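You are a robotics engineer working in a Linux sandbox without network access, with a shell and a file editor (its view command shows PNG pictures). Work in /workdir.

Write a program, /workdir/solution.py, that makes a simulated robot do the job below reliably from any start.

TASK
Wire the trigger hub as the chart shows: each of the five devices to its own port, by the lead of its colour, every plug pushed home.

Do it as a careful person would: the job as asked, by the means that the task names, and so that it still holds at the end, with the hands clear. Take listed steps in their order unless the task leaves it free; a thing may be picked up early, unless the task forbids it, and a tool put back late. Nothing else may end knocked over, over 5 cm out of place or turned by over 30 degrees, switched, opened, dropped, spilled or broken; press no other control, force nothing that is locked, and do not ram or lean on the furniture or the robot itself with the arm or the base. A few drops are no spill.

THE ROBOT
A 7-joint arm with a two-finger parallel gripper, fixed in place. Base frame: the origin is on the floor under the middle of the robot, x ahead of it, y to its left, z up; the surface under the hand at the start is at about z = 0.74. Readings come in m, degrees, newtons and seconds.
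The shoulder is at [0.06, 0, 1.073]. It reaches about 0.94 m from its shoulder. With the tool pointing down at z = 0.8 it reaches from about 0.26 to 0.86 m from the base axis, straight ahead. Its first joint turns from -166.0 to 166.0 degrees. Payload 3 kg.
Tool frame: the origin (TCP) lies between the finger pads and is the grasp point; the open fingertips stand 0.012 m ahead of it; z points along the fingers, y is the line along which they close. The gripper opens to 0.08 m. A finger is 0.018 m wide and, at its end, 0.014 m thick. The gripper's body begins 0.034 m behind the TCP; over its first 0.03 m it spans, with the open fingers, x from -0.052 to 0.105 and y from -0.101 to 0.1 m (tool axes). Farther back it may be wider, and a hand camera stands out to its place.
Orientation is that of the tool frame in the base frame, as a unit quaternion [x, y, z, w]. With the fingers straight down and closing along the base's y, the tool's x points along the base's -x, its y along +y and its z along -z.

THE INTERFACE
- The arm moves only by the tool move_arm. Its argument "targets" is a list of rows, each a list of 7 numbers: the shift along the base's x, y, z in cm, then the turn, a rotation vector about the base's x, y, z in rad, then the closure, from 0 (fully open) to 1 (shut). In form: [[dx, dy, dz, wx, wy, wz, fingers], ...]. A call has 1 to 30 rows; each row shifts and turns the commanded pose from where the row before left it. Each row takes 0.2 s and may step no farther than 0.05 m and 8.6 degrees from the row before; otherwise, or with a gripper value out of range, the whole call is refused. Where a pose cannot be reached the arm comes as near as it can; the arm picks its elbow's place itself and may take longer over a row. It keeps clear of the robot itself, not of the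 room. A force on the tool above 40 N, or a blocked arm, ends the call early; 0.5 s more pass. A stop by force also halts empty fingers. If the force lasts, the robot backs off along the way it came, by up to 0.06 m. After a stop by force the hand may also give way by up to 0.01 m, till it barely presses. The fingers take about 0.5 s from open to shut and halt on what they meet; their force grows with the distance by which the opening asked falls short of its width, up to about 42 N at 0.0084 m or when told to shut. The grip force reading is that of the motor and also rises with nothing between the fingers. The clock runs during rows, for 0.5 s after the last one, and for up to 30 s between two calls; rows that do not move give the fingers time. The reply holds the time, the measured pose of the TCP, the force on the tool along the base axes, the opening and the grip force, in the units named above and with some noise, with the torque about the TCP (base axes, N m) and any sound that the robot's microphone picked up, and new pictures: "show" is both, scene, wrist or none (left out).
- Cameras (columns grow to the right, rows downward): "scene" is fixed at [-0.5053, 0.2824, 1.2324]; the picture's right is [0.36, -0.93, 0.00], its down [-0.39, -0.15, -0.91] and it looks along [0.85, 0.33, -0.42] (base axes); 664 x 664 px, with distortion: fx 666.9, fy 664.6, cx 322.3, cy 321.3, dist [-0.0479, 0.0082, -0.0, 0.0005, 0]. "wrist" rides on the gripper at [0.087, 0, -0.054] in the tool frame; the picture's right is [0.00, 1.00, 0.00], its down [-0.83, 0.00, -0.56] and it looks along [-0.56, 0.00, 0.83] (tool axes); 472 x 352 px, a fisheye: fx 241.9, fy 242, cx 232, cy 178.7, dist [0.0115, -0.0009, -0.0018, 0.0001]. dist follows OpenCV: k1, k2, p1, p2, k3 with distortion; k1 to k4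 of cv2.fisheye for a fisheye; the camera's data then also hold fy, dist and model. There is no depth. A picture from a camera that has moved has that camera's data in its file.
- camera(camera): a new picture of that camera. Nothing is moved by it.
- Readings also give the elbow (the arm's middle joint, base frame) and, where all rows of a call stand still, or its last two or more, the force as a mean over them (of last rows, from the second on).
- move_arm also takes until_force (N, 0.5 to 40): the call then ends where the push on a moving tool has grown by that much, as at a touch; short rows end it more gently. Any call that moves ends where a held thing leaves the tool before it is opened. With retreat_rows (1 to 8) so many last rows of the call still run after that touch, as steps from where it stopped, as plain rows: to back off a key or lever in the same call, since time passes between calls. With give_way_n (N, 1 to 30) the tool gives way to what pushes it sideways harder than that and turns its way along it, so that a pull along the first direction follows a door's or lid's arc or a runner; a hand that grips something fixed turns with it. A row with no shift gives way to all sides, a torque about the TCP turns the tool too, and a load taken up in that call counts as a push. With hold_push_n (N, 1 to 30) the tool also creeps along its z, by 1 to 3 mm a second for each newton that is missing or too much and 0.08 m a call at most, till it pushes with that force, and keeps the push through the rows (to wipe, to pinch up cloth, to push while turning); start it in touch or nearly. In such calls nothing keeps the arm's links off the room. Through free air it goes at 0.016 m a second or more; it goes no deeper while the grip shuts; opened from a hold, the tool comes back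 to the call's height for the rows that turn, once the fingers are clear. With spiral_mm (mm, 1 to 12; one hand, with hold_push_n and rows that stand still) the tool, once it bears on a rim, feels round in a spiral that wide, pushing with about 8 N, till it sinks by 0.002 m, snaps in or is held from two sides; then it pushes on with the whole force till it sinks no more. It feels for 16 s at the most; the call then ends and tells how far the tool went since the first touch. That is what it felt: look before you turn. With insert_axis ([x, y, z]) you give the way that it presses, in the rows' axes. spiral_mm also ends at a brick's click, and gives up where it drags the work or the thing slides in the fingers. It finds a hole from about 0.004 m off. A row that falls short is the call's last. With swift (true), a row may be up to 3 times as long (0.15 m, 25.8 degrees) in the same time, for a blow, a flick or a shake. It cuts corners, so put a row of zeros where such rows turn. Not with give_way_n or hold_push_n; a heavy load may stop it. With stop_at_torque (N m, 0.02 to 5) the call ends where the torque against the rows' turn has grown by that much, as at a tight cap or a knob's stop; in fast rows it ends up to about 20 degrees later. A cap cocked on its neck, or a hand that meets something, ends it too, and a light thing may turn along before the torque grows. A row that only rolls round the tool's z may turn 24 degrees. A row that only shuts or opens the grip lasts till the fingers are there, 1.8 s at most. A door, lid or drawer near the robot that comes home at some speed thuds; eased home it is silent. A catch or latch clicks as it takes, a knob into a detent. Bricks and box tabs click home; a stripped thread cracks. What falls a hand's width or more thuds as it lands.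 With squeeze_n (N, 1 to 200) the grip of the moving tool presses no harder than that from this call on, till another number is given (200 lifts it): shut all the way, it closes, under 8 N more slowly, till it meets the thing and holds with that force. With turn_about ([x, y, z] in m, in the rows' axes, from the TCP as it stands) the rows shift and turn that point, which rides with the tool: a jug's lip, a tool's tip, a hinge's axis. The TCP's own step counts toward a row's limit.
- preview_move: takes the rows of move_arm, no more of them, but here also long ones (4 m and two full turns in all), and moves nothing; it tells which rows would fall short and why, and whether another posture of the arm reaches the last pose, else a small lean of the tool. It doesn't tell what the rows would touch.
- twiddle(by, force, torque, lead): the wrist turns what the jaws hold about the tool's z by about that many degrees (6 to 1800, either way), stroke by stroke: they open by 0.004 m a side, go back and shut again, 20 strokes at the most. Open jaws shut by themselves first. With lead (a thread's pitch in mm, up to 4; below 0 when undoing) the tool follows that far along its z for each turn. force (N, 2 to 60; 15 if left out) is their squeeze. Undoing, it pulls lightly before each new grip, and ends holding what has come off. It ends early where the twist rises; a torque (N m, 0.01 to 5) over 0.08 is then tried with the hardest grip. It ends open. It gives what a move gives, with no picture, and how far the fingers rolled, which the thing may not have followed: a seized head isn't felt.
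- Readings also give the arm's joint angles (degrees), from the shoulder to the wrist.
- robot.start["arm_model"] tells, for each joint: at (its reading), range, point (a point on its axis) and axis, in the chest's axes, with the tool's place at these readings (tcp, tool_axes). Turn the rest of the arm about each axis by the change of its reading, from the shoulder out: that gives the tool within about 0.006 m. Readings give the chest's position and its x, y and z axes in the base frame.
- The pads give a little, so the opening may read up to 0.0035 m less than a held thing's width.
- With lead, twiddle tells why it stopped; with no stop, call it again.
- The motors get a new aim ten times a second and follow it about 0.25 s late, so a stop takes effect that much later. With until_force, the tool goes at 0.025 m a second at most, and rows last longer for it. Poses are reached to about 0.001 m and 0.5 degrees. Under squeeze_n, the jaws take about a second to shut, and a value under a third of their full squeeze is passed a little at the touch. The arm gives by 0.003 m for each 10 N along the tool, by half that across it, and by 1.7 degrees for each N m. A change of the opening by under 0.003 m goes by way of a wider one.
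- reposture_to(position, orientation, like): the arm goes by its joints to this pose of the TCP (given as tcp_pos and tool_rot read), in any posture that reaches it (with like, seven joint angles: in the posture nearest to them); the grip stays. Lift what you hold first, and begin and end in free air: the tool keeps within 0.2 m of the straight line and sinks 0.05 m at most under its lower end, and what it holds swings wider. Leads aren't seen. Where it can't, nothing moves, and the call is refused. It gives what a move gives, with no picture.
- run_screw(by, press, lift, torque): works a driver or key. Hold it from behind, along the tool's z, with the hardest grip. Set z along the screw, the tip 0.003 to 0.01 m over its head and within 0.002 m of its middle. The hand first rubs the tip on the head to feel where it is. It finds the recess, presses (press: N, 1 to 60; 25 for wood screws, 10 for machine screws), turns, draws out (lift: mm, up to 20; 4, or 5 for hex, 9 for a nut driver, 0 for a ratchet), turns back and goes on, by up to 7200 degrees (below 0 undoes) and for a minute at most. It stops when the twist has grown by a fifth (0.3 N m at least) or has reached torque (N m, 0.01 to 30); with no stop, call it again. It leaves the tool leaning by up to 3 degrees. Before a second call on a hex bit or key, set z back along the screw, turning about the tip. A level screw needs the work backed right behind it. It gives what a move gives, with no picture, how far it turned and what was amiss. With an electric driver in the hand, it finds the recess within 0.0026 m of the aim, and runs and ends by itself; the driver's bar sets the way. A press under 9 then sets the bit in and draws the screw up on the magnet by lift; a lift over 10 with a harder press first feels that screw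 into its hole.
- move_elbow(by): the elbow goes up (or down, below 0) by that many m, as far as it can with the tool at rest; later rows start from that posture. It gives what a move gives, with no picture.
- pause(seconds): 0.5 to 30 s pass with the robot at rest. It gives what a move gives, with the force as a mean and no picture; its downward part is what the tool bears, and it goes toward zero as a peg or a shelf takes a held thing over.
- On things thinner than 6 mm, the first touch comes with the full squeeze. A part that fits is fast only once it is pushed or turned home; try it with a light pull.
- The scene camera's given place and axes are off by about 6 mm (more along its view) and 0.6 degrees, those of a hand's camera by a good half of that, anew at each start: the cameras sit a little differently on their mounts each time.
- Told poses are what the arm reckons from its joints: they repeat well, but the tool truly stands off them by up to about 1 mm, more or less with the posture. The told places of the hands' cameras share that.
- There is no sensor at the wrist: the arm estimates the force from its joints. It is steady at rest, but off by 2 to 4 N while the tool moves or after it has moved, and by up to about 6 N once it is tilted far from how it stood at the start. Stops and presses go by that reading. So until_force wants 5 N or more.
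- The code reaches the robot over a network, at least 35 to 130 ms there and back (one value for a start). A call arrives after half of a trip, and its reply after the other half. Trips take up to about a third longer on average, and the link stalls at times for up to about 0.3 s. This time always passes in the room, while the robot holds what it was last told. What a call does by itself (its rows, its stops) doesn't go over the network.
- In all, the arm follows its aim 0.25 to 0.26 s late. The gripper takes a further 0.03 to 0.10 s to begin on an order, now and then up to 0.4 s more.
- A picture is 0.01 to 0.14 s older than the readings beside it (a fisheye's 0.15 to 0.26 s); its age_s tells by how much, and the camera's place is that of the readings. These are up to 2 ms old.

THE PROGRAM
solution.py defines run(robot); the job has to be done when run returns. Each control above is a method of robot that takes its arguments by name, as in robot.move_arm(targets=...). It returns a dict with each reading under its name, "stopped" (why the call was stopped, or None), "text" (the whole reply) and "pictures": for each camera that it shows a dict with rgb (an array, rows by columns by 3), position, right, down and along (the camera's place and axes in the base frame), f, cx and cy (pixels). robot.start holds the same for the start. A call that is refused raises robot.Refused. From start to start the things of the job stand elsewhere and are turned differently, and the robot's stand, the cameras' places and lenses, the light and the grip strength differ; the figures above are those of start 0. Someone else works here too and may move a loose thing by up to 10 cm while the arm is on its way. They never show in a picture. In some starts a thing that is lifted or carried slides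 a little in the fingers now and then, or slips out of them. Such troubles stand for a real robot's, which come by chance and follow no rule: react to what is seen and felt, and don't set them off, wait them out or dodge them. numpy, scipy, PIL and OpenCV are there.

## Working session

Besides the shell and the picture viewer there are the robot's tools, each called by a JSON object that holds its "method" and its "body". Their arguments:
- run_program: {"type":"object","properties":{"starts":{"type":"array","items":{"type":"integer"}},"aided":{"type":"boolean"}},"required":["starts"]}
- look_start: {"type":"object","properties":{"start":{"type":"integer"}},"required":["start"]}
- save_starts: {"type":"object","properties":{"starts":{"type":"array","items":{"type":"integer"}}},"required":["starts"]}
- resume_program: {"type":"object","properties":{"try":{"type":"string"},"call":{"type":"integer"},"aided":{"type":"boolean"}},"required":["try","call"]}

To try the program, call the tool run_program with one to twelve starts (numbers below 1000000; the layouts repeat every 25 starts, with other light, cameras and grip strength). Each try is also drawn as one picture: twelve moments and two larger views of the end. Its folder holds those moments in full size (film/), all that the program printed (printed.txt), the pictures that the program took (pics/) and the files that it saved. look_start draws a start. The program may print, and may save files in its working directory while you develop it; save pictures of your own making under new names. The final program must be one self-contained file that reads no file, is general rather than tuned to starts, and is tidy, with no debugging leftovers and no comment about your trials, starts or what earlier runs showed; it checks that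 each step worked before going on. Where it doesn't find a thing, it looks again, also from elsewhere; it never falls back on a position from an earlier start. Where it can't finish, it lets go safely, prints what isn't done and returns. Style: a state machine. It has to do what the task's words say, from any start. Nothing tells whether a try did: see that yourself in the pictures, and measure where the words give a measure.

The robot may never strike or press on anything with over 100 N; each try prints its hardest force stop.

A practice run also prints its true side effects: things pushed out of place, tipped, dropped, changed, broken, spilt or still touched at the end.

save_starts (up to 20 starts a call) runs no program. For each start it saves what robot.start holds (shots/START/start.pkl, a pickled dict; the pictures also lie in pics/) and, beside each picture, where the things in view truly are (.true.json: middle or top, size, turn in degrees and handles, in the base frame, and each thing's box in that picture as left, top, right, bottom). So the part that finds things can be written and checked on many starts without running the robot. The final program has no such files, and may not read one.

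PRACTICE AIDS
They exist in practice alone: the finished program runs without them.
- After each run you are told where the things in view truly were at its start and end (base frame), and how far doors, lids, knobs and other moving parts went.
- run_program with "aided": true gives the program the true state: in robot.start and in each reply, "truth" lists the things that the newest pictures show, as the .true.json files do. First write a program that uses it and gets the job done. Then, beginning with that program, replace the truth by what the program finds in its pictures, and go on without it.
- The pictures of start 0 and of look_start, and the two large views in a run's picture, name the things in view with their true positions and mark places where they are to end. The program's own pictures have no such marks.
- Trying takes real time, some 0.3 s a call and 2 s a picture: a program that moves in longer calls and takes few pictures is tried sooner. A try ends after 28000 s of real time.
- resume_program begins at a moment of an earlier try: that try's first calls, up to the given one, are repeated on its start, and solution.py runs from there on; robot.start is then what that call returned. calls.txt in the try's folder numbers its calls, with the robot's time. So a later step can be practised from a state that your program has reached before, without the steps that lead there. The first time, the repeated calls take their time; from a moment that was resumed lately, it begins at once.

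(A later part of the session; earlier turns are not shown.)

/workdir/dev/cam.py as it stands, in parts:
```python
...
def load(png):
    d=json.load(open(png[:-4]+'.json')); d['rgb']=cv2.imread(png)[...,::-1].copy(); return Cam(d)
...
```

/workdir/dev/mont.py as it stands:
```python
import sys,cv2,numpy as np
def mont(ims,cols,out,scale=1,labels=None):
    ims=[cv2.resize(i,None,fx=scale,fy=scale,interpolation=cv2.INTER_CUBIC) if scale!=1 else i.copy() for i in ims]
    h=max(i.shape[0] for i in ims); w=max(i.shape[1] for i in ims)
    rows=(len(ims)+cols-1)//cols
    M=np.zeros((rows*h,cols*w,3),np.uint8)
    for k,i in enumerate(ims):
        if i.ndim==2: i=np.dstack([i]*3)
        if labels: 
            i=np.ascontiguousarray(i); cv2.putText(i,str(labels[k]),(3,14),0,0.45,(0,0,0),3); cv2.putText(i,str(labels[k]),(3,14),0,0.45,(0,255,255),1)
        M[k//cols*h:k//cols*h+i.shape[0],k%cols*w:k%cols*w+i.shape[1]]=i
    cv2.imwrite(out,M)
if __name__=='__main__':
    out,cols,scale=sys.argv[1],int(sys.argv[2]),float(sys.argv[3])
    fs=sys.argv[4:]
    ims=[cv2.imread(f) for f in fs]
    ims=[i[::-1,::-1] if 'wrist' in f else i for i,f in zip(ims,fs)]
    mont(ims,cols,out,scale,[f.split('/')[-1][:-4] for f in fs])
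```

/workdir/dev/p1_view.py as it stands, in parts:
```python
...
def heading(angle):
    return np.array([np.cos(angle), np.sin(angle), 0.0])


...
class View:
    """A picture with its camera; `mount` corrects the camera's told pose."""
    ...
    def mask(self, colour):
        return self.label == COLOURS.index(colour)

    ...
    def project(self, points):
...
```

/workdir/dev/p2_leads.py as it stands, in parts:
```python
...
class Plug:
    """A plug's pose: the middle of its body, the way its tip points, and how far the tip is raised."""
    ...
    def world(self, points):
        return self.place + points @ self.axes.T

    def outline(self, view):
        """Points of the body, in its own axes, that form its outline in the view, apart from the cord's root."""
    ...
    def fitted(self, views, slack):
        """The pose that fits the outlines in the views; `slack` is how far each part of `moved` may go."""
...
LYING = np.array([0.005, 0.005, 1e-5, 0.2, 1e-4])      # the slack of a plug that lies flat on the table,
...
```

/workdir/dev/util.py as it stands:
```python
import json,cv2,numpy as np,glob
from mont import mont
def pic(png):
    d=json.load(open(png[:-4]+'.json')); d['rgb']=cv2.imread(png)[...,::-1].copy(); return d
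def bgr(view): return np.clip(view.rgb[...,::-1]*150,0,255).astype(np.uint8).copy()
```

{"method": "run_program", "body": {"starts": [1,7], "aided": true}}

```text
start 1: the program ran to its end; ended at 1502 s after 967 calls; force stops 0; side effects: lead light a on the floor; lead light b on the floor; picture: runs/007_start1/film.png
truly, at the start (base frame, m): blue lead middle [0.61, -0.072, 0.743]; blue plug middle [0.617, 0.143, 0.746], turned -2.0 degrees; blue plug middle [0.6, -0.287, 0.746], turned 178.0 degrees; red lead middle [0.506, -0.038, 0.743]; red plug middle [0.49, 0.175, 0.746], turned 4.0 degrees; red plug middle [0.522, -0.251, 0.746], turned -176.0 degrees; yellow lead middle [0.644, -0.196, 0.743]; yellow plug middle [0.647, -0.412, 0.746], turned -179.0 degrees; yellow plug middle [0.641, 0.02, 0.746], turned 1.0 degrees; green lead middle [0.458, -0.19, 0.743]; green plug middle [0.488, -0.402, 0.746], turned -172.0 degrees; green plug middle [0.429, 0.022, 0.746], turned 8.0 degrees; purple lead middle [0.555, -0.211, 0.743]; purple plug middle [0.572, -0.423, 0.746], turned -175.0 degrees; purple plug middle [0.536, 0.002, 0.746], turned 5.0 degrees
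truly, at the end (base frame, m): blue lead middle [0.465, -0.098, 0.752]; blue plug middle [0.322, 0.012, 0.746], turned 7.0 degrees; blue plug middle [0.667, -0.093, 0.772], turned -90.0 degrees; yellow lead middle [0.651, -0.146, 0.779]; yellow plug middle [0.666, -0.305, 0.771], turned 90.0 degrees; yellow plug middle [0.743, 0.02, 0.757], turned 148.0 degrees; green lead middle [0.557, -0.305, 0.753]; green plug middle [0.665, -0.219, 0.771], turned -90.0 degrees; green plug middle [0.665, -0.38, 0.771], turned -89.0 degrees; purple lead middle [0.509, 0.066, 0.746]; purple plug middle [0.466, 0.062, 0.746], turned -12.0 degrees; purple plug middle [0.417, -0.073, 0.746], turned -53.0 degrees; wiring chart middle [0.87, -0.188, 0.873], turned -89.0 degrees
relay: there is no room for the fingers beside the lead
sweep: the fingers came down on something
relay: the yellow plug is not where it was
relay: the fingers came down on something
relay: the fingers came down on something
relay: the fingers shut to 0 mm on a thing of 13 mm
relay: the yellow plug is not where it was
relay: there is no room for the fingers beside the lead
relay: the yellow plug is not where it was
relay: the yellow plug is not where it was
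relay: there is no room for the fingers beside the lead
relay: the yellow plug is not where it was
relay: the fingers shut to 0 mm on a thing of 17 mm
relay: the fingers shut to 12 mm on a thing of 17 mm
relay: the yellow plug is not where it was
relay: the yellow plug is not where it was
relay: the yellow plug is not where it was
relay: the yellow plug is not where it was
relay: the yellow plug is not where it was
relay: the yellow plug is not where it was
relay: the blue plug is not where it was
relay: the fingers shut to 13 mm on a thing of 17 mm
relay: the fingers shut to 12 mm on a thing of 17 mm
relay: the fingers shut to 12 mm on a thing of 17 mm
relay: the fingers shut to 12 mm on a thing of 17 mm
relay: the blue plug is not where it was
relay: the blue plug is not where it was
relay: the blue plug is not where it was
relay: the blue plug is not where it was
relay: the fingers shut to 0 mm on a thing of 17 mm
relay: the fingers shut to 0 mm on a thing of 4 mm
pick: the fingers shut to 0 mm on a thing of 17 mm
relay: the fingers shut to 0 mm on a thing of 17 mm
relay: the fingers shut to 0 mm on a thing of 17 mm
Not wired at both ends: yellow, blue, purple
time 1502.3 effort {'green': 7, 'red': 24, 'yellow': 24, 'blue': 24, 'purple': 24} setbacks 34

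start 7: the program ran to its end; ended at 1958 s after 1226 calls; force stops 0; side effects: none; picture: runs/007_start7/film.png
truly, at the start (base frame, m): blue lead middle [-0.057, 0.663, 0.743]; blue plug middle [-0.27, 0.626, 0.746], turned 100.0 degrees; blue plug middle [0.155, 0.698, 0.746], turned -80.0 degrees; red lead middle [-0.003, 0.556, 0.743]; red plug middle [-0.217, 0.55, 0.746], turned 91.0 degrees; red plug middle [0.211, 0.561, 0.746], turned -89.0 degrees; yellow lead middle [0.131, 0.638, 0.744]; yellow plug middle [0.341, 0.588, 0.746], turned -103.0 degrees; yellow plug middle [-0.079, 0.689, 0.747], turned 77.0 degrees; green lead middle [0.066, 0.478, 0.743]; green plug middle [0.275, 0.524, 0.746], turned -78.0 degrees; green plug middle [-0.143, 0.433, 0.746], turned 102.0 degrees; purple lead middle [0.051, 0.615, 0.744]; purple plug middle [0.265, 0.628, 0.747], turned -90.0 degrees; purple plug middle [-0.161, 0.599, 0.746], turned 92.0 degrees
truly, at the end (base frame, m): blue lead middle [0.076, 0.571, 0.756]; blue plug middle [-0.005, 0.428, 0.746], turned -64.0 degrees; blue plug middle [0.038, 0.606, 0.756], turned 101.0 degrees; red lead middle [-0.008, 0.579, 0.77]; red plug middle [0.063, 0.563, 0.751], turned 23.0 degrees; red plug middle [-0.146, 0.71, 0.773], turned 10.0 degrees; yellow lead middle [0.216, 0.521, 0.755]; yellow plug middle [0.149, 0.336, 0.747], turned 173.0 degrees; yellow plug middle [0.205, 0.718, 0.772], turned 1.0 degrees; green lead middle [0.111, 0.567, 0.751]; green plug middle [0.246, 0.568, 0.749], turned 14.0 degrees; green plug middle [-0.008, 0.58, 0.747], turned 112.0 degrees; purple lead middle [0.047, 0.536, 0.75]; purple plug middle [0.029, 0.544, 0.748], turned -162.0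 degrees; purple plug middle [0.077, 0.457, 0.75], turned 60.0 degrees; wiring chart middle [0.06, 0.924, 0.873], turned -1.0 degrees
fingers shut to 0 mm on a thing of 13 mm
relay: the fingers shut to 0 mm on a thing of 13 mm
pick: the fingers shut to 0 mm on a thing of 13 mm
relay: the fingers shut to 12 mm on a thing of 17 mm
relay: the fingers shut to 12 mm on a thing of 17 mm
relay: the fingers shut to 0 mm on a thing of 17 mm
press_home: todo
relay: the fingers shut to 0 mm on a thing of 13 mm
relay: the fingers shut to 0 mm on a thing of 13 mm
press_home: todo
relay: the purple plug is not where it was
relay: the fingers shut to 0 mm on a thing of 13 mm
relay: there is no room for the fingers beside the lead
relay: there is no room for the fingers beside the lead
sweep: the fingers came down on something
sweep: the fingers came down on something
relay: the fingers shut to 0 mm on a thing of 17 mm
sweep: the fingers came down on something
pick: the plug does not lie flat on the table
relay: the blue plug is not where it was
pick: the fingers shut to 0 mm on a thing of 17 mm
relay: there is no room for the fingers beside the lead
relay: the blue plug is not where it was
pick: the blue plug is not where it was
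pick: there is no room for the fingers beside the plug
relay: there is no room for the fingers beside the lead
relay: the fingers shut to 0 mm on a thing of 4 mm
relay: the fingers shut to 0 mm on a thing of 4 mm
relay: there is no room for the fingers beside the lead
relay: the fingers shut to 12 mm on a thing of 17 mm
relay: the fingers shut to 12 mm on a thing of 17 mm
relay: the fingers shut to 12 mm on a thing of 17 mm
relay: the fingers shut to 12 mm on a thing of 17 mm
relay: the fingers shut to 12 mm on a thing of 17 mm
relay: the fingers shut to 12 mm on a thing of 17 mm
relay: the fingers shut to 12 mm on a thing of 17 mm
relay: the fingers shut to 12 mm on a thing of 17 mm
relay: the fingers shut to 12 mm on a thing of 17 mm
relay: the fingers shut to 12 mm on a thing of 17 mm
relay: the fingers shut to 12 mm on a thing of 17 mm
relay: the fingers shut to 12 mm on a thing of 17 mm
relay: the fingers shut to 12 mm on a thing of 17 mm
relay: the yellow plug is not where it was
relay: the yellow plug is not where it was
relay: the yellow plug is not where it was
relay: the yellow plug is not where it was
relay: the yellow plug is not where it was
relay: the yellow plug is not where it was
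relay: the yellow plug is not where it was
Not wired at both ends: yellow, blue, purple
time 1957.5 effort {'green': 24, 'red': 24, 'purple': 24, 'yellow': 24, 'blue': 24} setbacks 53
```

```bash
cd /workdir; ls runs/007_start1 | head -8; find runs/007_start1 -name 'log.txt'; head -c 11000 $(find runs/007_start1 -name 'log.txt')
```

```text
calls.txt
film
film.png
log.txt
map_0037.png
map_0052.png
map_0059.png
map_0085.png
runs/007_start1/log.txt
[2|7]    send {'show': 'wrist'} (0.001,0.190) h=0.2403 F [-0.5  0.9 -0.6] w 0.0801 ['mean force: [-0.73, -0.31, -0.53]']
[4|10]    send {'show': 'wrist'} (-0.000,0.110) h=0.1395 F [-0.4  0.5 -0.6] w 0.0801 ['mean force: [-0.64, -0.3, -0.72]']
[6|13]    send {'show': 'wrist'} (0.035,0.110) h=0.0809 F [ 0.5 -0.2  0.7] w 0.0801 ['mean force: [0.21, 0.56, 0.67]']
[8|17]    send {'show': 'wrist'} (-0.035,0.110) h=0.0794 F [ 1.3 -0.1  1.3] w 0.0801 ['mean force: [-0.03, 1.12, 1.39]']
[10|20]    send {'show': 'wrist'} (0.230,0.130) h=0.1406 F [ 1.4 -0.3  1.3] w 0.0801 ['mean force: [0.36, 1.43, 1.13]']
[12|25]    send {'show': 'wrist'} (-0.240,0.130) h=0.1392 F [ 0.6 -0.   1.2] w 0.0801 ['mean force: [-0.06, 0.71, 1.02]']
[15|29]    send {'show': 'wrist'} (-0.326,0.056) h=0.0544 F [2.4 0.7 1.6] w 0.0801 ['mean force: [-0.66, 2.59, 1.59]']
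[17|31]    send {'show': 'wrist'} (-0.246,0.054) h=0.0547 F [1.8 0.4 1.5] w 0.0801 ['mean force: [-0.23, 1.61, 1.51]']
[19|33]    send {'show': 'wrist'} (-0.171,0.055) h=0.0553 F [0.7 0.2 1.8] w 0.0801 ['mean force: [-0.2, 1.35, 1.79]']
[21|35]    send {'show': 'wrist'} (-0.084,0.055) h=0.0555 F [ 1.7 -0.4  1.7] w 0.0801 ['mean force: [0.34, 1.41, 1.8]']
[23|36]    send {'show': 'wrist'} (-0.042,0.055) h=0.0545 F [ 1.9 -0.8  1.4] w 0.0801 ['mean force: [0.8, 1.55, 1.45]']
[25|38]    send {'show': 'wrist'} (-0.001,0.055) h=0.0555 F [ 1.2 -0.1  1.1] w 0.0801 ['mean force: [0.04, 1.14, 1.04]']
[27|40]    send {'show': 'wrist'} (0.043,0.055) h=0.0546 F [ 2.4 -0.8  1.7] w 0.0801 ['mean force: [0.49, 2.06, 1.66]']
[29|41]    send {'show': 'wrist'} (0.084,0.055) h=0.0549 F [ 1.1 -0.2  0.8] w 0.0801 ['mean force: [-0.15, 1.64, 1.07]']
[31|43]    send {'show': 'wrist'} (0.185,0.055) h=0.0553 F [1.3 0.2 1.4] w 0.0801 ['mean force: [0.03, 1.42, 1.4]']
[33|45]    send {'show': 'wrist'} (0.289,0.055) h=0.0547 F [0.3 0.3 1.9] w 0.0801 ['mean force: [-0.19, 0.53, 2.07]']
[33|45] mount [ 2.6 -1.4  3.7] [-0.17 -0.2  -0.28] [ 0.68014161 -0.13540247  0.74      ] -0.026353053025966168 [('g', '(-0.084,-0.000)', np.float64(0.77), 8), ('p', '(-0.042,-0.000)', np.float64(0.77), 9), ('y', '(0.000,0.000)', np.float64(0.77), 8), ('b', '(0.042,0.000)', np.float64(0.77), 8), ('r', '(0.084,0.000)', np.float64(0.77), 7), ('r', '(0.185,0.000)', np.float64(0.7699), 4), ('y', '(-0.170,-0.000)', np.float64(0.77), 5), ('g', '(-0.245,-0.000)', np.float64(0.77), 3), ('b', '(0.290,0.000)', np.float64(0.7701), 2), ('p', '(-0.325,-0.000)', np.float64(0.77), 3)]
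[35|49]    send {'show': 'wrist'} (0.180,0.205) h=0.2503 F [-0.2  0.1 -0.2] w 0.0 ['mean force: [-0.08, -0.57, -0.1]']
[37|52]    send {'show': 'wrist'} (-0.180,0.205) h=0.2497 F [-0.   0.9 -1.8] w 0.0 ['mean force: [-0.73, -0.4, -1.62]']
[37|52] choose -> relay ('plug', 'green', '0.000', '(-0.266,0.192)', '-82', '(-0.340,0.365)', '0.03') q [94.5, -14.3, -125.9, 117.5, -21.8, 70.6, -20.5]
[39|57]    send {'show': 'wrist'} (-0.265,0.192) h=0.0703 F [-0.1 -0.   0.5] w 0.0211 ['mean force: [-0.04, 0.31, 0.46]']
[39|57]    fit ['LYING'] green m=1.00 d [-1.9  0.2 -0. ] -0.7 -0.0 err [-3.5  0.2 -0. ] yaw -0 pitch -0.0 tilt 90 ft [0.739, 0.754] | prior 
[43|62]    send {'until_force': 10} (-0.264,0.192) h=0.0148 F [ 1.1 -0.1 -0.3] w 0.0211 []
[44|63]    send {} (-0.264,0.192) h=0.0146 F [-0.2  0.4  0. ] w 0.0117 ['mean force: [-0.55, 0.05, -0.03]']
[47|68]    send {'until_force': 8} (-0.339,0.365) h=0.0143 F [1.2 1.2 2.9] w 0.0117 []
[48|69]    send {} (-0.339,0.365) h=0.0143 F [0.8 0.6 1.1] w 0.0197 ['mean force: [-0.71, 0.71, 1.44]']
[50|74]    send {'show': 'wrist'} (-0.180,0.206) h=0.2507 F [-1.5  0.9 -0.7] w 0.0116 ['mean force: [-0.77, -1.24, -0.41]']
[52|77]    send {'show': 'wrist'} (0.180,0.205) h=0.2490 F [-0.1  0.5 -0.3] w 0.0116 ['mean force: [-0.37, -0.54, -0.27]']
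[52|77] choose -> relay ('plug', 'green', '0.000', '(0.172,0.172)', '-2', '(0.080,0.365)', '0.47') q [75.4, -17.3, -68.1, 135.9, -13.7, 68.6, 17.6]
[53|79]    send {} (0.172,0.172) h=0.0699 F [0.3 0.1 0.2] w 0.0206 ['heard: thud']
[54|80]    send {'show': 'wrist'} (0.172,0.173) h=0.0700 F [-0.1  0.3  0.2] w 0.0206 ['mean force: [-0.22, -0.15, 0.32]']
[54|80]    fit ['LYING'] green m=0.91 d [ -2.3 -10.6  -0. ] -42.3 0.0 err [-0.4  2.8 -0. ] yaw -4 pitch 0.0 tilt 90 ft [0.739, 0.754] | prior 
[54|80] relay RAISED Setback('there is no room for the fingers beside the lead')
[57|84]    send {'show': 'wrist'} (0.180,0.205) h=0.2508 F [0.2 1.4 0. ] w 0.0 ['mean force: [-1.34, 0.03, -0.21]']
[59|87]    send {'show': 'wrist'} (-0.180,0.205) h=0.2499 F [-0.   0.7 -0.1] w 0.0 ['mean force: [-0.6, 0.06, -0.37]']
[59|87] choose -> relay ('plug', 'green', '0.000', '(0.058,0.289)', '-45', '(-0.340,0.365)', '0.03') q [79.2, -26.0, -106.9, 116.1, -33.2, 76.3, -12.1]
[61|91]    send {'show': 'wrist'} (0.058,0.289) h=0.0701 F [0.8 0.3 0.5] w 0.0211 ['mean force: [-0.32, 0.94, 0.4]']
[61|91]    fit ['LYING'] green m=1.00 d [-0.5 -1.  -0. ] 0.1 -0.0 err [-3.4 -0.3 -0. ] yaw -1 pitch -0.0 tilt 90 ft [0.739, 0.754] | prior 
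[66|96]    send {'until_force': 10} (0.058,0.291) h=0.0134 F [ 0.  -0.1  0.6] w 0.0211 []
[67|98]    send {} (0.058,0.291) h=0.0136 F [-0.4 -0.   0.6] w 0.0119 ['mean force: [-0.26, -0.5, 0.83]']
[70|105]    send {'until_force': 8} (-0.340,0.364) h=0.0146 F [-0.3 -0.1  0.4] w 0.0117 []
[71|106]    send {} (-0.340,0.364) h=0.0145 F [ 0.1 -0.1  0.8] w 0.0197 ['mean force: [-0.04, 0.03, 0.77]']
[73|110]    send {'show': 'wrist'} (-0.180,0.204) h=0.2509 F [-0.7  0.2  0.1] w 0.0116 ['mean force: [-0.29, -0.52, -0.19]']
[75|114]    send {'show': 'wrist'} (0.180,0.206) h=0.2496 F [-1.6  1.   0.3] w 0.0116 ['mean force: [-0.87, -1.41, 0.01]']
[77|116]    send {'show': 'wrist'} (-0.000,0.130) h=0.2002 F [-0.   1.  -0.1] w 0.0116 ['mean force: [-1.12, -0.1, 0.18]']
[79|121]    send {'show': 'wrist'} (0.330,0.240) h=0.2004 F [-0.   0.8  0.6] w 0.0116 ['mean force: [-0.86, -0.03, 0.72]']
[81|126]    send {'show': 'wrist'} (-0.330,0.240) h=0.2004 F [-0.4  0.8 -0.6] w 0.0116 ['mean force: [-1.05, -0.29, -0.85]']
[82|130]    send {} (0.083,0.069) h=0.1454 F [-1.1  0.5  0.1] w 0.0496 ['heard: thud']
[83|131]    send {'show': 'wrist'} (0.084,0.069) h=0.1453 F [-1.1  0.9  0.3] w 0.0496 ['mean force: [-0.45, -1.36, 0.19]']
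[83|131]    fit ['SEATED'] red m=0.37 d [ 8.6 -7.8 -0. ] -0.1 -0.1 err [257.7 -97.4  23.8] yaw -74 pitch -0.1 tilt 90 ft [0.74, 0.753] | prior 
[85|133]    send {'show': 'wrist'} (0.185,0.070) h=0.1445 F [0.3 1.2 0. ] w 0.0496 ['mean force: [-0.95, -0.07, 0.23]']
[85|133]    fit ['SEATED'] red m=0.81 d [14.1 -6.1 -0. ] -5.6 -46.8 err [161.8  30.4 206.5] yaw -80 pitch -46.8 tilt 90 ft [0.74, 0.753] | prior 
[85|133] inspect [('the red port of the hub', False, 0.0), ('the red port of the device', True, 0.0)]
[85|133] choose -> sweep ('sweep', 'green', '0.000', '(-0.339,0.029)', '0', '(-0.339,0.135)', '1.00') q [39.0, 26.1, -35.8, 116.4, 19.3, 55.9, -8.3]
[87|138]    send {'show': 'wrist'} (-0.339,0.075) h=0.0853 F [1.2 0.1 1.3] w 0.0496 ['mean force: [-0.12, 1.01, 1.11]']
[87|138]    fit ['LYING'] green m=1.00 d [0. 0. 0.] 0.0 0.0 err [143.6   6.3  -0.5] yaw -3 pitch -0.0 tilt 90 ft [0.74, 0.754] | prior 
[93|145]    send {'until_force': 8} (-0.340,0.028) h=0.0174 F [1.7 1.7 4.7] w 0.0496 []
[97|152]    send {'show': 'wrist'} (-0.180,0.206) h=0.2499 F [-1.3  1.  -1. ] w 0.0 ['mean force: [-1.22, -1.17, -1.31]']
[99|156]    send {'show': 'wrist'} (0.180,0.205) h=0.2497 F [-0.4  0.6 -0.2] w 0.0 ['mean force: [0.15, -0.71, -0.49]']
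[101|159]    send {'show': 'wrist'} (0.083,0.070) h=0.1451 F [-0.7 -0.5  0. ] w 0.0496 ['mean force: [0.51, -0.35, -0.13]']
[101|159]    fit ['SEATED'] red m=0.35 d [ 8.9 -8.2 -0. ] -0.1 -0.1 err [258.1 -97.9  23.8] yaw -74 pitch -0.1 tilt 90 ft [0.74, 0.753] | prior 
[103|161]    send {'show': 'wrist'} (0.185,0.070) h=0.1452 F [ 0.1  0.2 -0.6] w 0.0496 ['mean force: [-0.06, 0.02, -0.43]']
[103|161]    fit ['SEATED'] red m=0.78 d [14. -6. -0.] -0.1 -45.9 err [166.1   5.1 205.1] yaw -74 pitch -45.9 tilt 90 ft [0.74, 0.753] | prior 
[103|161] inspect [('the red port of the hub', False, 0.0), ('the red port of the device', True, 0.0)]
[103|161] choose -> relay ('plug', 'red', '0.000', '(-0.194,0.126)', '122', '(-0.180,0.160)', '0.37') q [26.9, 23.0, -23.0, 116.8, 12.3, 54.5, -3.8]
[105|166]    send {'show': 'wrist'} (-0.193,0.126) h=0.0703 F [-0.2  0.6  0.4] w 0.0206 ['mean force: [-0.6, -0.12, 0.23]']
[105|166]    fit ['LYING'] red m=0.89 d [ 0.9  2.3 -0. ] 0.4 0.0 err [ 0.8  1.8 -0. ] yaw 0 pitch 0.0 tilt 90 ft [0.74, 0.753] | prior 
[110|172]    send {'until_force': 10} (-0.193,0.124) h=0.0162 F [-0.3 -0.4  1.9] w 0.0207 []
[111|173]    send {} (-0.193,0.124) h=0.0163 F [-0.5 -0.   0.7] w 0.0114 ['mean force: [-0.12, -0.22, 0.75]']
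[114|178]    send {'until_force': 8} (-0.180,0.160) h=0.0170 F [ 0.6 -0.2  0.8] w 0.0114 []
[115|179]    send {} (-0.180,0.160) h=0.0172 F [ 0.5 -0.5  0.6] w 0.0194 ['mean force: [0.47, 0.17, 0.66]']
[117|184]    send {'show': 'wrist'} (-0.180,0.205) h=0.2491 F [-0.9  0.6 -1.5] w 0.0061 ['mean force: [-0.26, -0.73, -1.1]']
[119|187]    send {'show': 'wrist'} (0.180,0.205) h=0.2502 F [-0.6 -0.2  0.4] w 0.0054 ['mean force: [0.4, -0.51, 0.34]']
[120|189]    send {} (0.084,0.070) h=0.1447 F [-1.1  0.5 -0.3] w 0.0503 ['heard: thud']
[121|190]    send {'show': 'wrist'} (0.084,0.070) h=0.1449 F [-1.1  0.3  1. ] w 0.0503 ['mean force: [-0.36, -1.22, 0.53]']
[121|190]    fit ['SEATED'] red m=0.37 d [ 8.6 -8.  -0. ] -0.1 -0.1 err [211.8  -2.2  23.7] yaw -16 pitch -0.1 tilt 90 ft [0.74, 0.753] | prior 
[123|192]    send {'show': 'wrist'} (0.185,0.070) h=0.1450 F [-1.   0.5  1. ] w 0.0503 ['mean force: [-0.57, -1.11, 0.99]']
[123|192]    fit ['SEATED'] red m=0.85 d [13.9 -6.8 -0. ] -5.7 -45.1 err [151.2 -11.8 184.8] yaw -41 pitch -45.1 tilt 90 ft [0.739, 0.754] | prior 
[123|192] inspect [('the red port of the hub', False, 0.0), ('the red port of the device', True, 0.0)]
[123|192] choose -> look None q [27.3, 23.4, -23.5, 116.3, 12.6, 55.0, -3.7]
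[125|194]    send {'show': 'wrist'} (0.181,0.206) h=0.2499 F [-1.2  0.4 -0.5] w 0.0 ['mean force: [-0.26, -1.47, -0.57]']
[127|197]    send {'show': 'wrist'} (-0.180,0.204) h=0.2497 F [-1.7  0.4  0.9] w 0.0 ['mean force: [-0.42, -1.85, 0.91]']
[129|200]    send {'show': 'wrist'} (0.084,0.070) h=0.1444 F [ 0.1  0.1 -0.4] w 0.05 ['mean force: [-0.18, -0.24, -0.31]']
[129|200]    fit ['SEATED'] red m=0.35 d [ 8.5 -8.3 -0. ] -0.1 -0.1 err [211.8  -1.7  23.7] yaw -32 pitch -0.1 tilt 90 ft [0.74, 0.753] | prior 
[131|202]    send {'show': 'wrist'} (0.185,0.070) h=0.1453 F [-1.4 -0.5  0. ] w 0.05 ['mean force: [0.52, -1.39, 0.02]']
[131|202]    fit ['SEATED'] red m=0.79 d [13.7  7.2  0. ] 0.2 -43.7 err [153.8 -22.5 179.3] yaw -35 pitch -43.7 tilt 90 ft [0.739, 0.754] | prior 
[131|202] inspect [('the red port of the hub', False, 0.0), ('the red port of the device', True, 0.0)]
[131|202] choose -> relay ('plug', 'red', '0.000', '(0.079,0.219)', '19', '(-0.180,0.160)', '0.02') q [30.8, 23.9, -27.1, 116.4, 14.
```

```bash
cd /workdir; python3 dev/mont.py tmp/m.png 4 1 $(find runs/007_start1 -name 'map_*.png' | sort | head -32)
```

```text
(no output)
```

View /workdir/tmp/m.png

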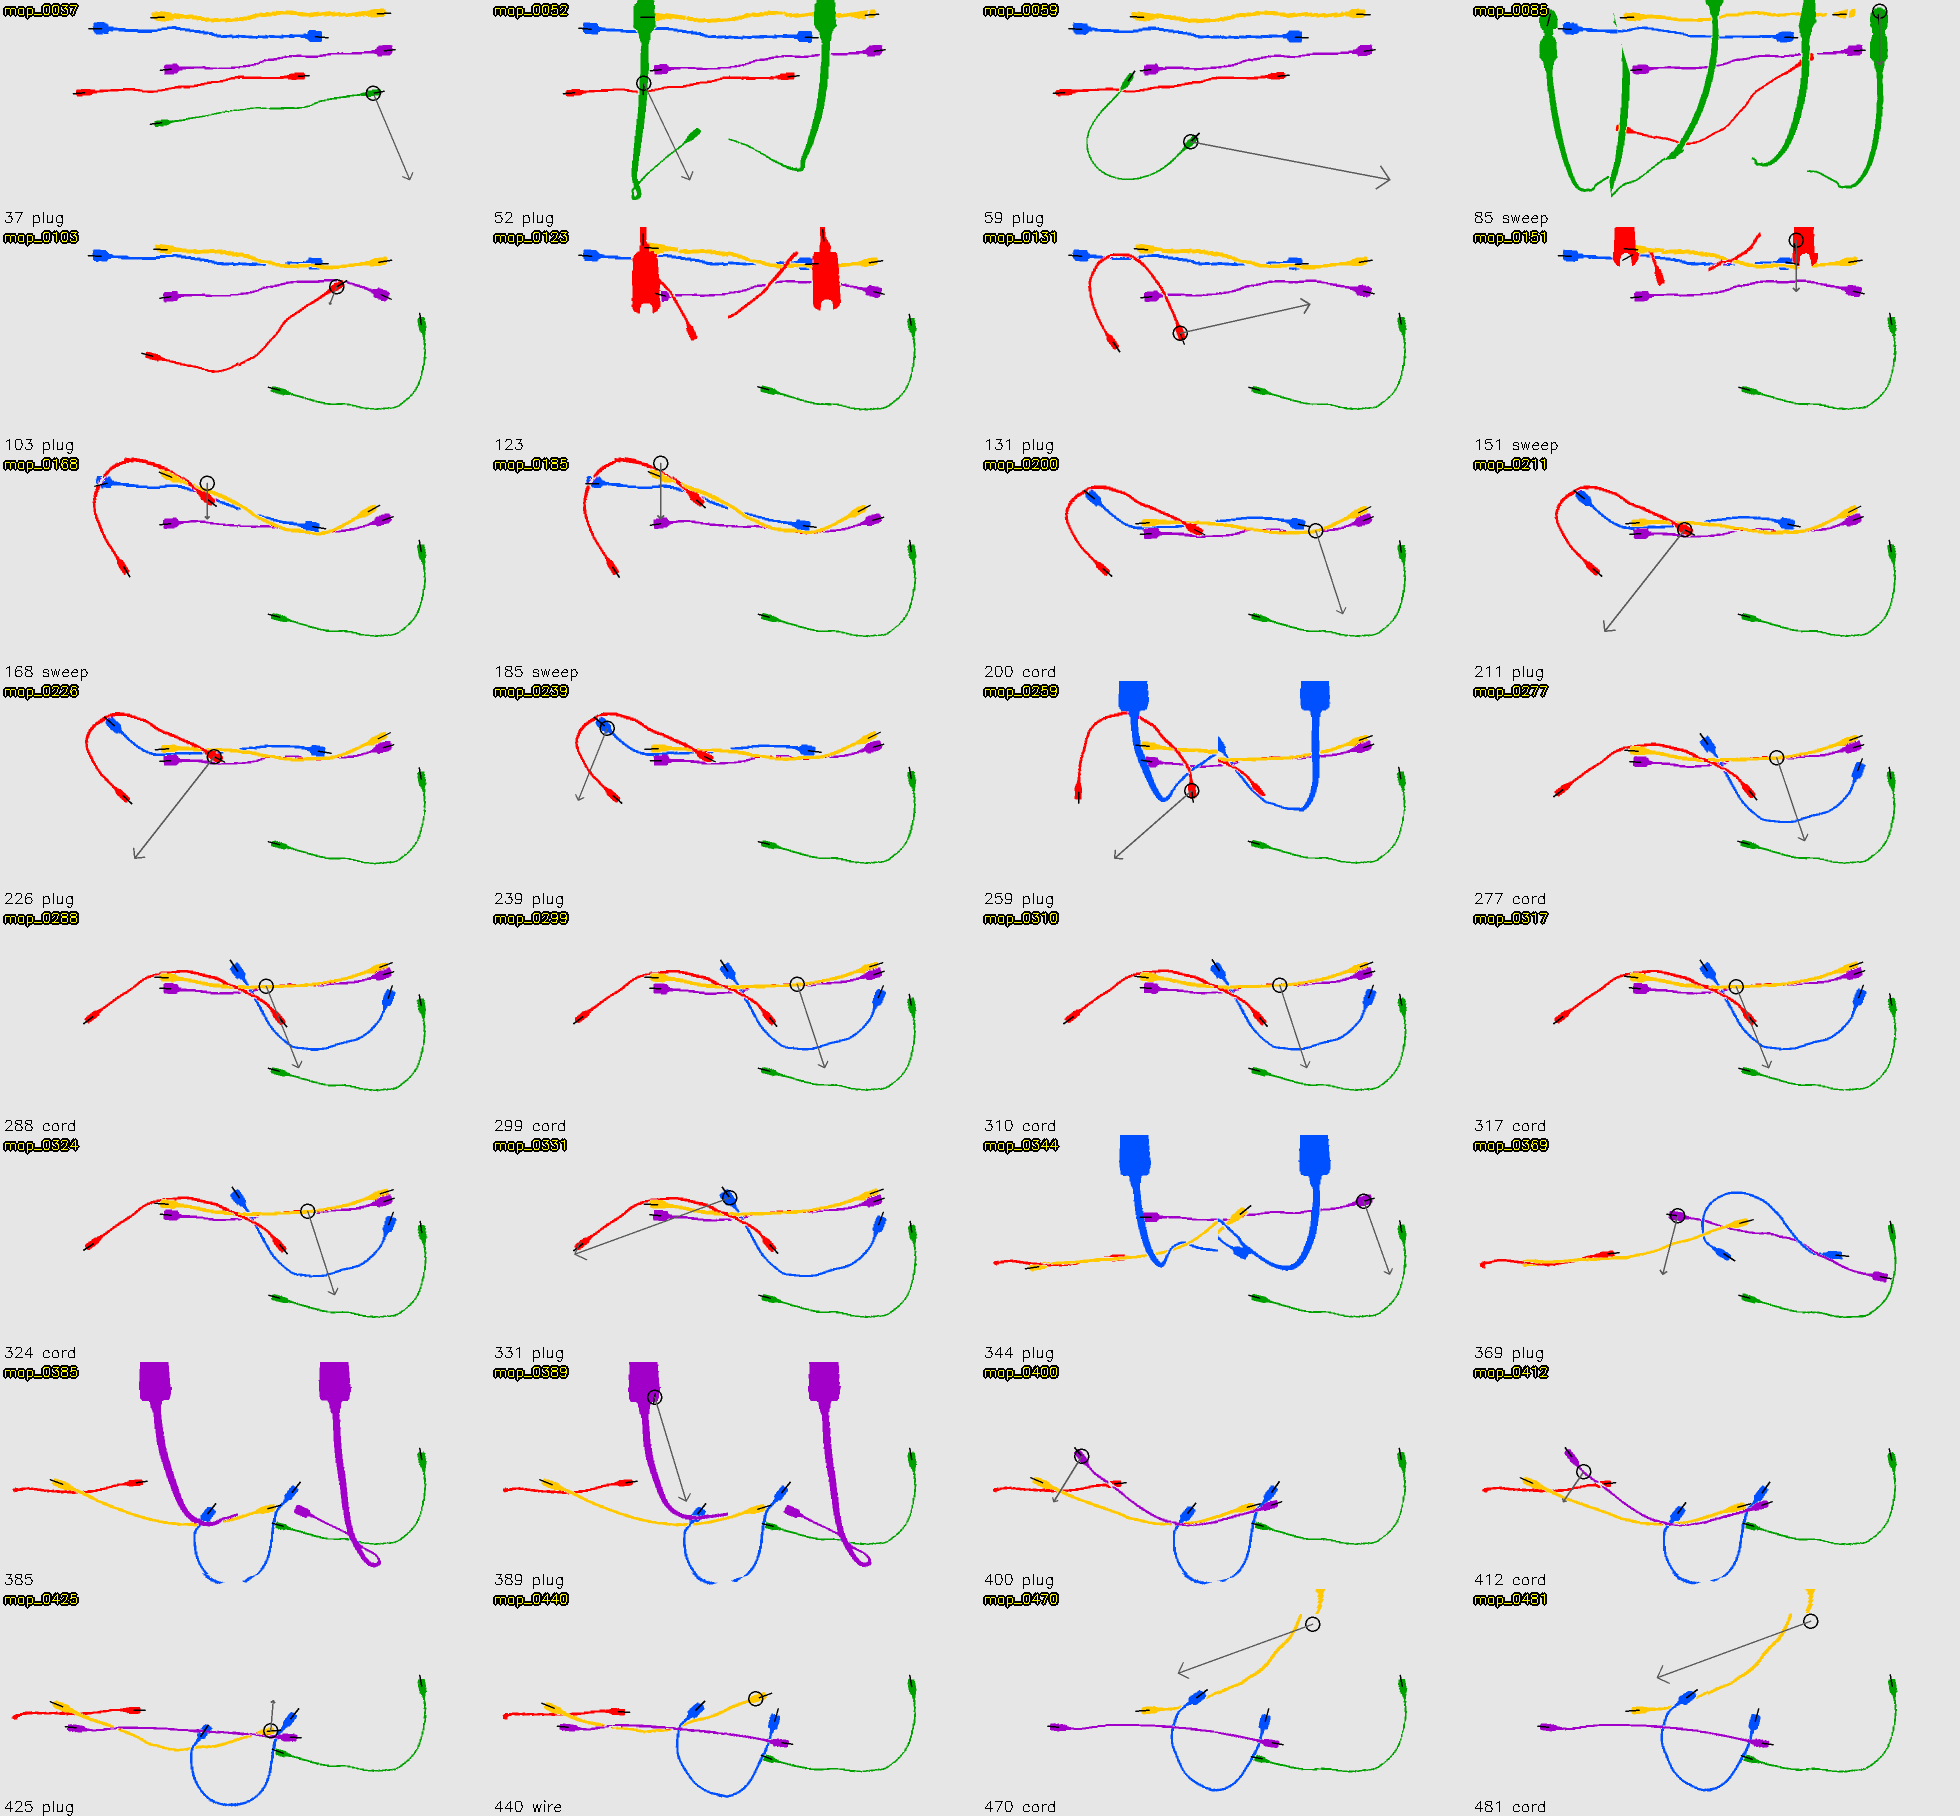

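```bash
cd /workdir/dev; cat > t5.py <<'E'
import sys
exec(open('p1_view.py').read()+open('p2_leads.py').read())
from util import *
mount=np.r_[np.array([2.6,-1.4,3.7])/1000,np.radians([-0.17,-0.2,-0.28])]
v=View(pic('../runs/007_start1/pics/039_wrist.png'),mount)
y=np.radians(-172+90); p=Plug('green',np.array([0.488,-0.402,0.7465])+0.001*heading(y),y)
f=p.fitted([v],LYING)
c=v.project(p.place).astype(int); R=50; K=9
im=cv2.resize(bgr(v)[c[1]-R:c[1]+R,c[0]-R:c[0]+R],None,fx=K,fy=K,interpolation=cv2.INTER_NEAREST)
m=cv2.resize(v.mask('green')[c[1]-R:c[1]+R,c[0]-R:c[0]+R].astype(np.uint8)*255,None,fx=K,fy=K,interpolation=cv2.INTER_NEAREST); m=np.dstack([m]*3)
for I in (im,m):
  for q,col in ((p,(0,0,255)),(f,(255,0,0))):
    for x in v.project(q.world(q.outline(v))): cv2.circle(I,tuple(((x-c+R+0.5)*K).astype(int)),2,col,-1)
mont([im[::-1,::-1],m[::-1,::-1]],2,'../tmp/m.png')
print(json.load(open('../runs/007_start1/pics/039_wrist.json')))
E
python3 t5.py; grep -E "fit|insert|until_force': 18|hold_push" ../runs/007_start1/log.txt | grep -v "SEATED'\] red" | cut -c1-230 | grep -E "HELD|RESTING|insert|18|SEATED" | head -50
```

```text
[187|282]    fit ['LYING'] yellow m=0.96 d [-0.1  0.5 -0. ] 3.7 -0.0 err [-1.5  2.  -0. ] yaw -1 pitch -0.0 tilt 90 ft [0.737, 0.756] | prior 
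[367|579]    fit ['SEATED'] yellow m=0.50 d [ 11.  -10.8  -0. ] -8.2 -0.0 err [194.8 -93.4  23.6] yaw 68 pitch -0.0 tilt 89 ft [0.737, 0.756] | prior 
[369|581]    fit ['SEATED'] yellow m=0.48 d [ 11.2 -10.9  -0. ] -0.2 -0.0 err [179.3  50.6  23.5] yaw 76 pitch -0.0 tilt 89 ft [0.737, 0.756] | prior 
[444|702]    fit ['RESTING'] yellow m=1.00 d [ 1.3 -0.3 -1.4] -0.2 -1.2 err [-1.2 -0.6 -1.4] yaw -1 pitch -1.2 tilt 90 ft [0.739, 0.754] | prior 
[448|707]    fit ['HELD'] yellow m=1.00 d [-0.2 -0.9 -1.4] 0.5 -1.8 err [-2.  -0.3 -1.9] yaw -0 pitch -1.8 tilt 89 ft [0.74, 0.754] | prior err [-1.9  0.7 -0.5] yaw -1 pitch 0.0 tilt 89 ft [0.74, 0.754]
[450|711]    fit ['HELD'] yellow m=1.00 d [-0.2 -0.1 -1.3] 0.2 -2.1 err [-1.6 -0.6 -1.4] yaw -0 pitch -1.8 tilt 90 ft [0.786, 0.801] | prior err [-1.5 -0.5  0. ] yaw -0 pitch 0.3 tilt 90 ft [0.786, 0.801]
[456|719]    send {'until_force': 18} (-0.170,0.033) h=0.0403 F [2.4 1.7 2.5] w 0.0119 ["stopped in row 10: the force on the tool changed by as much as was asked; the commanded pose now lies on the row's line, as far along as the 
[457|722]    send {'hold_push_n': 18, 'spiral_mm': 4} (-0.170,0.021) h=0.0412 F [0.7 1.4 1.1] w 0.0119 ['mean force: [-8.65, 2.28, 3.63]', 'the tool went since the first touch: [0.0124, 0.0007, 0.0011]', 'heard: snap', 'stopped in
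[457|722] insert the yellow port of the device snap True gap 0.5
[462|728]    fit ['SEATED'] yellow m=0.60 d [6.6 0.3 0. ] 0.0 0.1 err [ 5.7 -0.3 -2.5] yaw -0 pitch 0.1 tilt 89 ft [0.765, 0.78] | prior 
[468|737]    fit ['SEATED'] yellow m=0.58 d [6.2 0.3 0. ] -0.0 0.0 err [ 5.4 -0.3 -2.5] yaw -0 pitch 0.0 tilt 89 ft [0.765, 0.78] | prior 
[470|739]    fit ['SEATED'] yellow m=0.50 d [ 11.5 -11.3  -0. ] -7.4 -0.0 err [ -9.9 158.4  -2.5] yaw -7 pitch -0.0 tilt 89 ft [0.765, 0.78] | prior 
[479|753]    fit ['SEATED'] yellow m=0.58 d [ 6.4  0.5 -0. ] -0.0 0.0 err [ 5.5 -0.1 -2.5] yaw -0 pitch 0.0 tilt 89 ft [0.765, 0.78] | prior 
[481|756]    fit ['SEATED'] yellow m=0.52 d [ 12.1 -11.2  -0. ] -8.7 -0.0 err [-12.8 158.3  -2.5] yaw -9 pitch -0.0 tilt 89 ft [0.765, 0.78] | prior 
[490|770]    fit ['SEATED'] yellow m=0.58 d [5.9 0.3 0. ] -0.0 0.0 err [ 5.  -0.3 -2.5] yaw -0 pitch 0.0 tilt 89 ft [0.765, 0.78] | prior 
[492|773]    fit ['SEATED'] yellow m=0.48 d [ 12.1 -11.8  -0. ] -0.3 -0.0 err [ 10.5 157.9  -2.5] yaw -0 pitch -0.0 tilt 89 ft [0.765, 0.78] | prior 
[501|786]    fit ['SEATED'] yellow m=0.60 d [ 6.7 -0.   0. ] -0.0 0.1 err [ 5.9 -0.6 -2.5] yaw -0 pitch 0.1 tilt 89 ft [0.765, 0.78] | prior 
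[503|788]    fit ['SEATED'] yellow m=0.50 d [ 12.  -11.4  -0. ] -7.6 -0.0 err [-10.  158.3  -2.5] yaw -8 pitch -0.0 tilt 89 ft [0.765, 0.78] | prior 
[512|802]    fit ['SEATED'] yellow m=0.58 d [ 6.6  0.4 -0. ] -0.0 0.0 err [ 5.7 -0.2 -2.5] yaw -0 pitch 0.0 tilt 89 ft [0.765, 0.78] | prior 
[514|804]    fit ['SEATED'] yellow m=0.52 d [ 11.4 -11.4  -0. ] -7.9 -0.0 err [-11.4 158.1  -2.5] yaw -8 pitch -0.0 tilt 89 ft [0.765, 0.78] | prior 
[523|817]    fit ['SEATED'] yellow m=0.56 d [5.5 0.3 0. ] -0.0 0.1 err [ 4.7 -0.3 -2.5] yaw -0 pitch 0.1 tilt 89 ft [0.765, 0.78] | prior 
[525|819]    fit ['SEATED'] yellow m=0.17 d [ 9.2 -0.  -0. ] -0.0 -0.0 err [  8.2 169.6  -2.5] yaw -0 pitch -0.0 tilt 89 ft [0.765, 0.78] | prior 
[534|834]    fit ['SEATED'] yellow m=0.58 d [5.6 0.1 0. ] -0.0 0.0 err [ 4.8 -0.5 -2.5] yaw -0 pitch 0.0 tilt 89 ft [0.765, 0.78] | prior 
[536|836]    fit ['SEATED'] yellow m=0.50 d [ 11.  -11.1  -0. ] -8.0 -0.0 err [-12.  158.4  -2.5] yaw -8 pitch -0.0 tilt 89 ft [0.765, 0.78] | prior 
[540|841]    fit ['RESTING'] blue m=0.94 d [ 1.8  0.2 -0.9] -0.8 -4.0 err [-1.   0.2 -1. ] yaw -1 pitch -4.0 tilt 90 ft [0.74, 0.753] | prior 
[547|848]    fit ['HELD'] blue m=0.74 d [ 0.2 -0.2 -0.8] 0.0 -3.5 err [-1.1  0.4 -0.8] yaw -1 pitch -3.5 tilt 90 ft [0.74, 0.753] | prior err [-1.4  0.6  0. ] yaw -1 pitch 0.0 tilt 90 ft [0.74, 0.753]
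[549|852]    fit ['HELD'] blue m=0.94 d [ 0.2 -0.2 -1.2] 0.5 -1.6 err [-0.5 -0.1 -1.4] yaw -0 pitch -1.5 tilt 90 ft [0.787, 0.8] | prior err [-0.8  0.1 -0.2] yaw -1 pitch 0.2 tilt 90 ft [0.787, 0.8]
[555|861]    send {'until_force': 18} (0.042,0.022) h=0.0407 F [ 6.  13.9  6.8] w 0.0163 ['heard: snap']
[555|861] insert the blue port of the hub snap True gap 0.8
[560|868]    fit ['SEATED'] blue m=0.57 d [ 5.8  0.1 -0. ] -0.1 0.0 err [ 5.4 -0.2 -2. ] yaw -0 pitch 0.0 tilt 91 ft [0.765, 0.779] | prior 
[566|878]    fit ['SEATED'] blue m=0.61 d [5.5 0.3 0. ] 0.0 0.0 err [ 5.1 -0.1 -2. ] yaw -0 pitch 0.0 tilt 91 ft [0.765, 0.779] | prior 
[568|881]    fit ['SEATED'] blue m=0.60 d [17.3  0.8  0. ] -0.0 0.1 err [ 16.8 248.4  -1.9] yaw -0 pitch 0.1 tilt 91 ft [0.765, 0.779] | prior 
[577|896]    fit ['SEATED'] blue m=0.57 d [5.6 0.1 0. ] -0.0 0.0 err [ 5.3 -0.3 -2. ] yaw -0 pitch 0.0 tilt 91 ft [0.765, 0.779] | prior 
[579|900]    fit ['SEATED'] blue m=0.83 d [11.2  1.   0. ] -0.0 -40.5 err [  9.2 248.6   5.4] yaw -0 pitch -40.5 tilt 91 ft [0.765, 0.779] | prior 
[592|922]    fit ['SEATED'] blue m=0.59 d [ 5.4 -0.4  0. ] 0.0 0.0 err [ 5.1 -0.8 -2. ] yaw -0 pitch 0.0 tilt 91 ft [0.765, 0.779] | prior 
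[594|924]    fit ['SEATED'] blue m=0.83 d [11.2  1.   0. ] 0.0 -40.2 err [  9.3 248.6   5.4] yaw -0 pitch -40.2 tilt 91 ft [0.765, 0.779] | prior 
[612|955]    fit ['SEATED'] blue m=0.54 d [5.9 0.1 0. ] -0.0 0.0 err [ 5.6 -0.3 -2. ] yaw -0 pitch 0.0 tilt 91 ft [0.765, 0.779] | prior 
[614|957]    fit ['SEATED'] blue m=0.61 d [17.7  0.6  0. ] -0.1 0.1 err [ 16.9 248.1  -1.9] yaw -0 pitch 0.1 tilt 91 ft [0.765, 0.779] | prior 
[627|978]    fit ['SEATED'] blue m=0.59 d [ 4.9  0.4 -0. ] -0.0 0.0 err [ 4.5 -0.  -2. ] yaw -0 pitch 0.0 tilt 91 ft [0.765, 0.779] | prior 
[629|981]    fit ['SEATED'] blue m=0.56 d [ 4.6  1.  -0. ] 0.0 -0.1 err [  4.2 248.6  -1.9] yaw -0 pitch -0.1 tilt 91 ft [0.765, 0.779] | prior 
[643|1002]    fit ['SEATED'] blue m=0.59 d [5.1 0.2 0. ] 0.0 0.0 err [ 4.8 -0.2 -2. ] yaw -0 pitch 0.0 tilt 91 ft [0.765, 0.779] | prior 
[645|1006]    fit ['SEATED'] blue m=0.83 d [10.8  0.7  0. ] -0.1 -40.6 err [  8.8 248.3   5.1] yaw -0 pitch -40.6 tilt 91 ft [0.765, 0.779] | prior 
[661|1028]    fit ['SEATED'] blue m=0.59 d [ 5.7 -0.   0. ] -0.0 0.0 err [ 5.3 -0.4 -2. ] yaw -0 pitch 0.0 tilt 91 ft [0.765, 0.779] | prior 
[663|1030]    fit ['SEATED'] blue m=0.52 d [19.1  0.8  0. ] -0.0 0.0 err [ 18.5 248.4  -1.9] yaw -0 pitch 0.0 tilt 91 ft [0.765, 0.779] | prior 
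[680|1060]    fit ['SEATED'] blue m=0.57 d [ 5.   0.5 -0. ] -0.0 0.0 err [ 4.7  0.1 -2. ] yaw -0 pitch 0.0 tilt 91 ft [0.765, 0.779] | prior 
[682|1063]    fit ['SEATED'] blue m=0.75 d [11.2  0.5  0. ] 0.1 -39.7 err [  9.6 248.    5.6] yaw 0 pitch -39.7 tilt 91 ft [0.765, 0.779] | prior 
[698|1091]    fit ['SEATED'] blue m=0.61 d [ 5.6 -0.4  0. ] 0.1 0.0 err [ 5.3 -0.8 -2. ] yaw 0 pitch 0.0 tilt 91 ft [0.765, 0.779] | prior 
[700|1095]    fit ['SEATED'] blue m=0.52 d [18.5  0.9  0. ] -0.0 0.0 err [ 17.9 248.5  -1.9] yaw -0 pitch 0.0 tilt 91 ft [0.765, 0.779] | prior 
[702|1098]    fit ['LYING'] blue m=0.74 d [37.2  4.6 -0. ] -180.8 0.0 err [-61.7  10.8 -25.5] yaw 11 pitch 0.0 tilt 91 ft [0.765, 0.779] | prior 
[709|1109]    fit ['SEATED'] blue m=0.59 d [5.8 0.3 0. ] -0.0 0.0 err [ 5.4 -0.1 -2. ] yaw -0 pitch 0.0 tilt 91 ft [0.765, 0.779] | prior Traceback (most recent call last):
  File "/workdir/dev/t5.py", line 5, in <module>
    v=View(pic('../runs/007_start1/pics/039_wrist.png'),mount)
           ~~~^^^^^^^^^^^^^^^^^^^^^^^^^^^^^^^^^^^^^^^^^
  File "/workdir/dev/util.py", line 4, in pic
    d=json.load(open(png[:-4]+'.json')); d['rgb']=cv2.imread(png)[...,::-1].copy(); return d
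                ~~~~^^^^^^^^^^^^^^^^^^
FileNotFoundError: [Errno 2] No such file or directory: '../runs/007_start1/pics/039_wrist.json'
```

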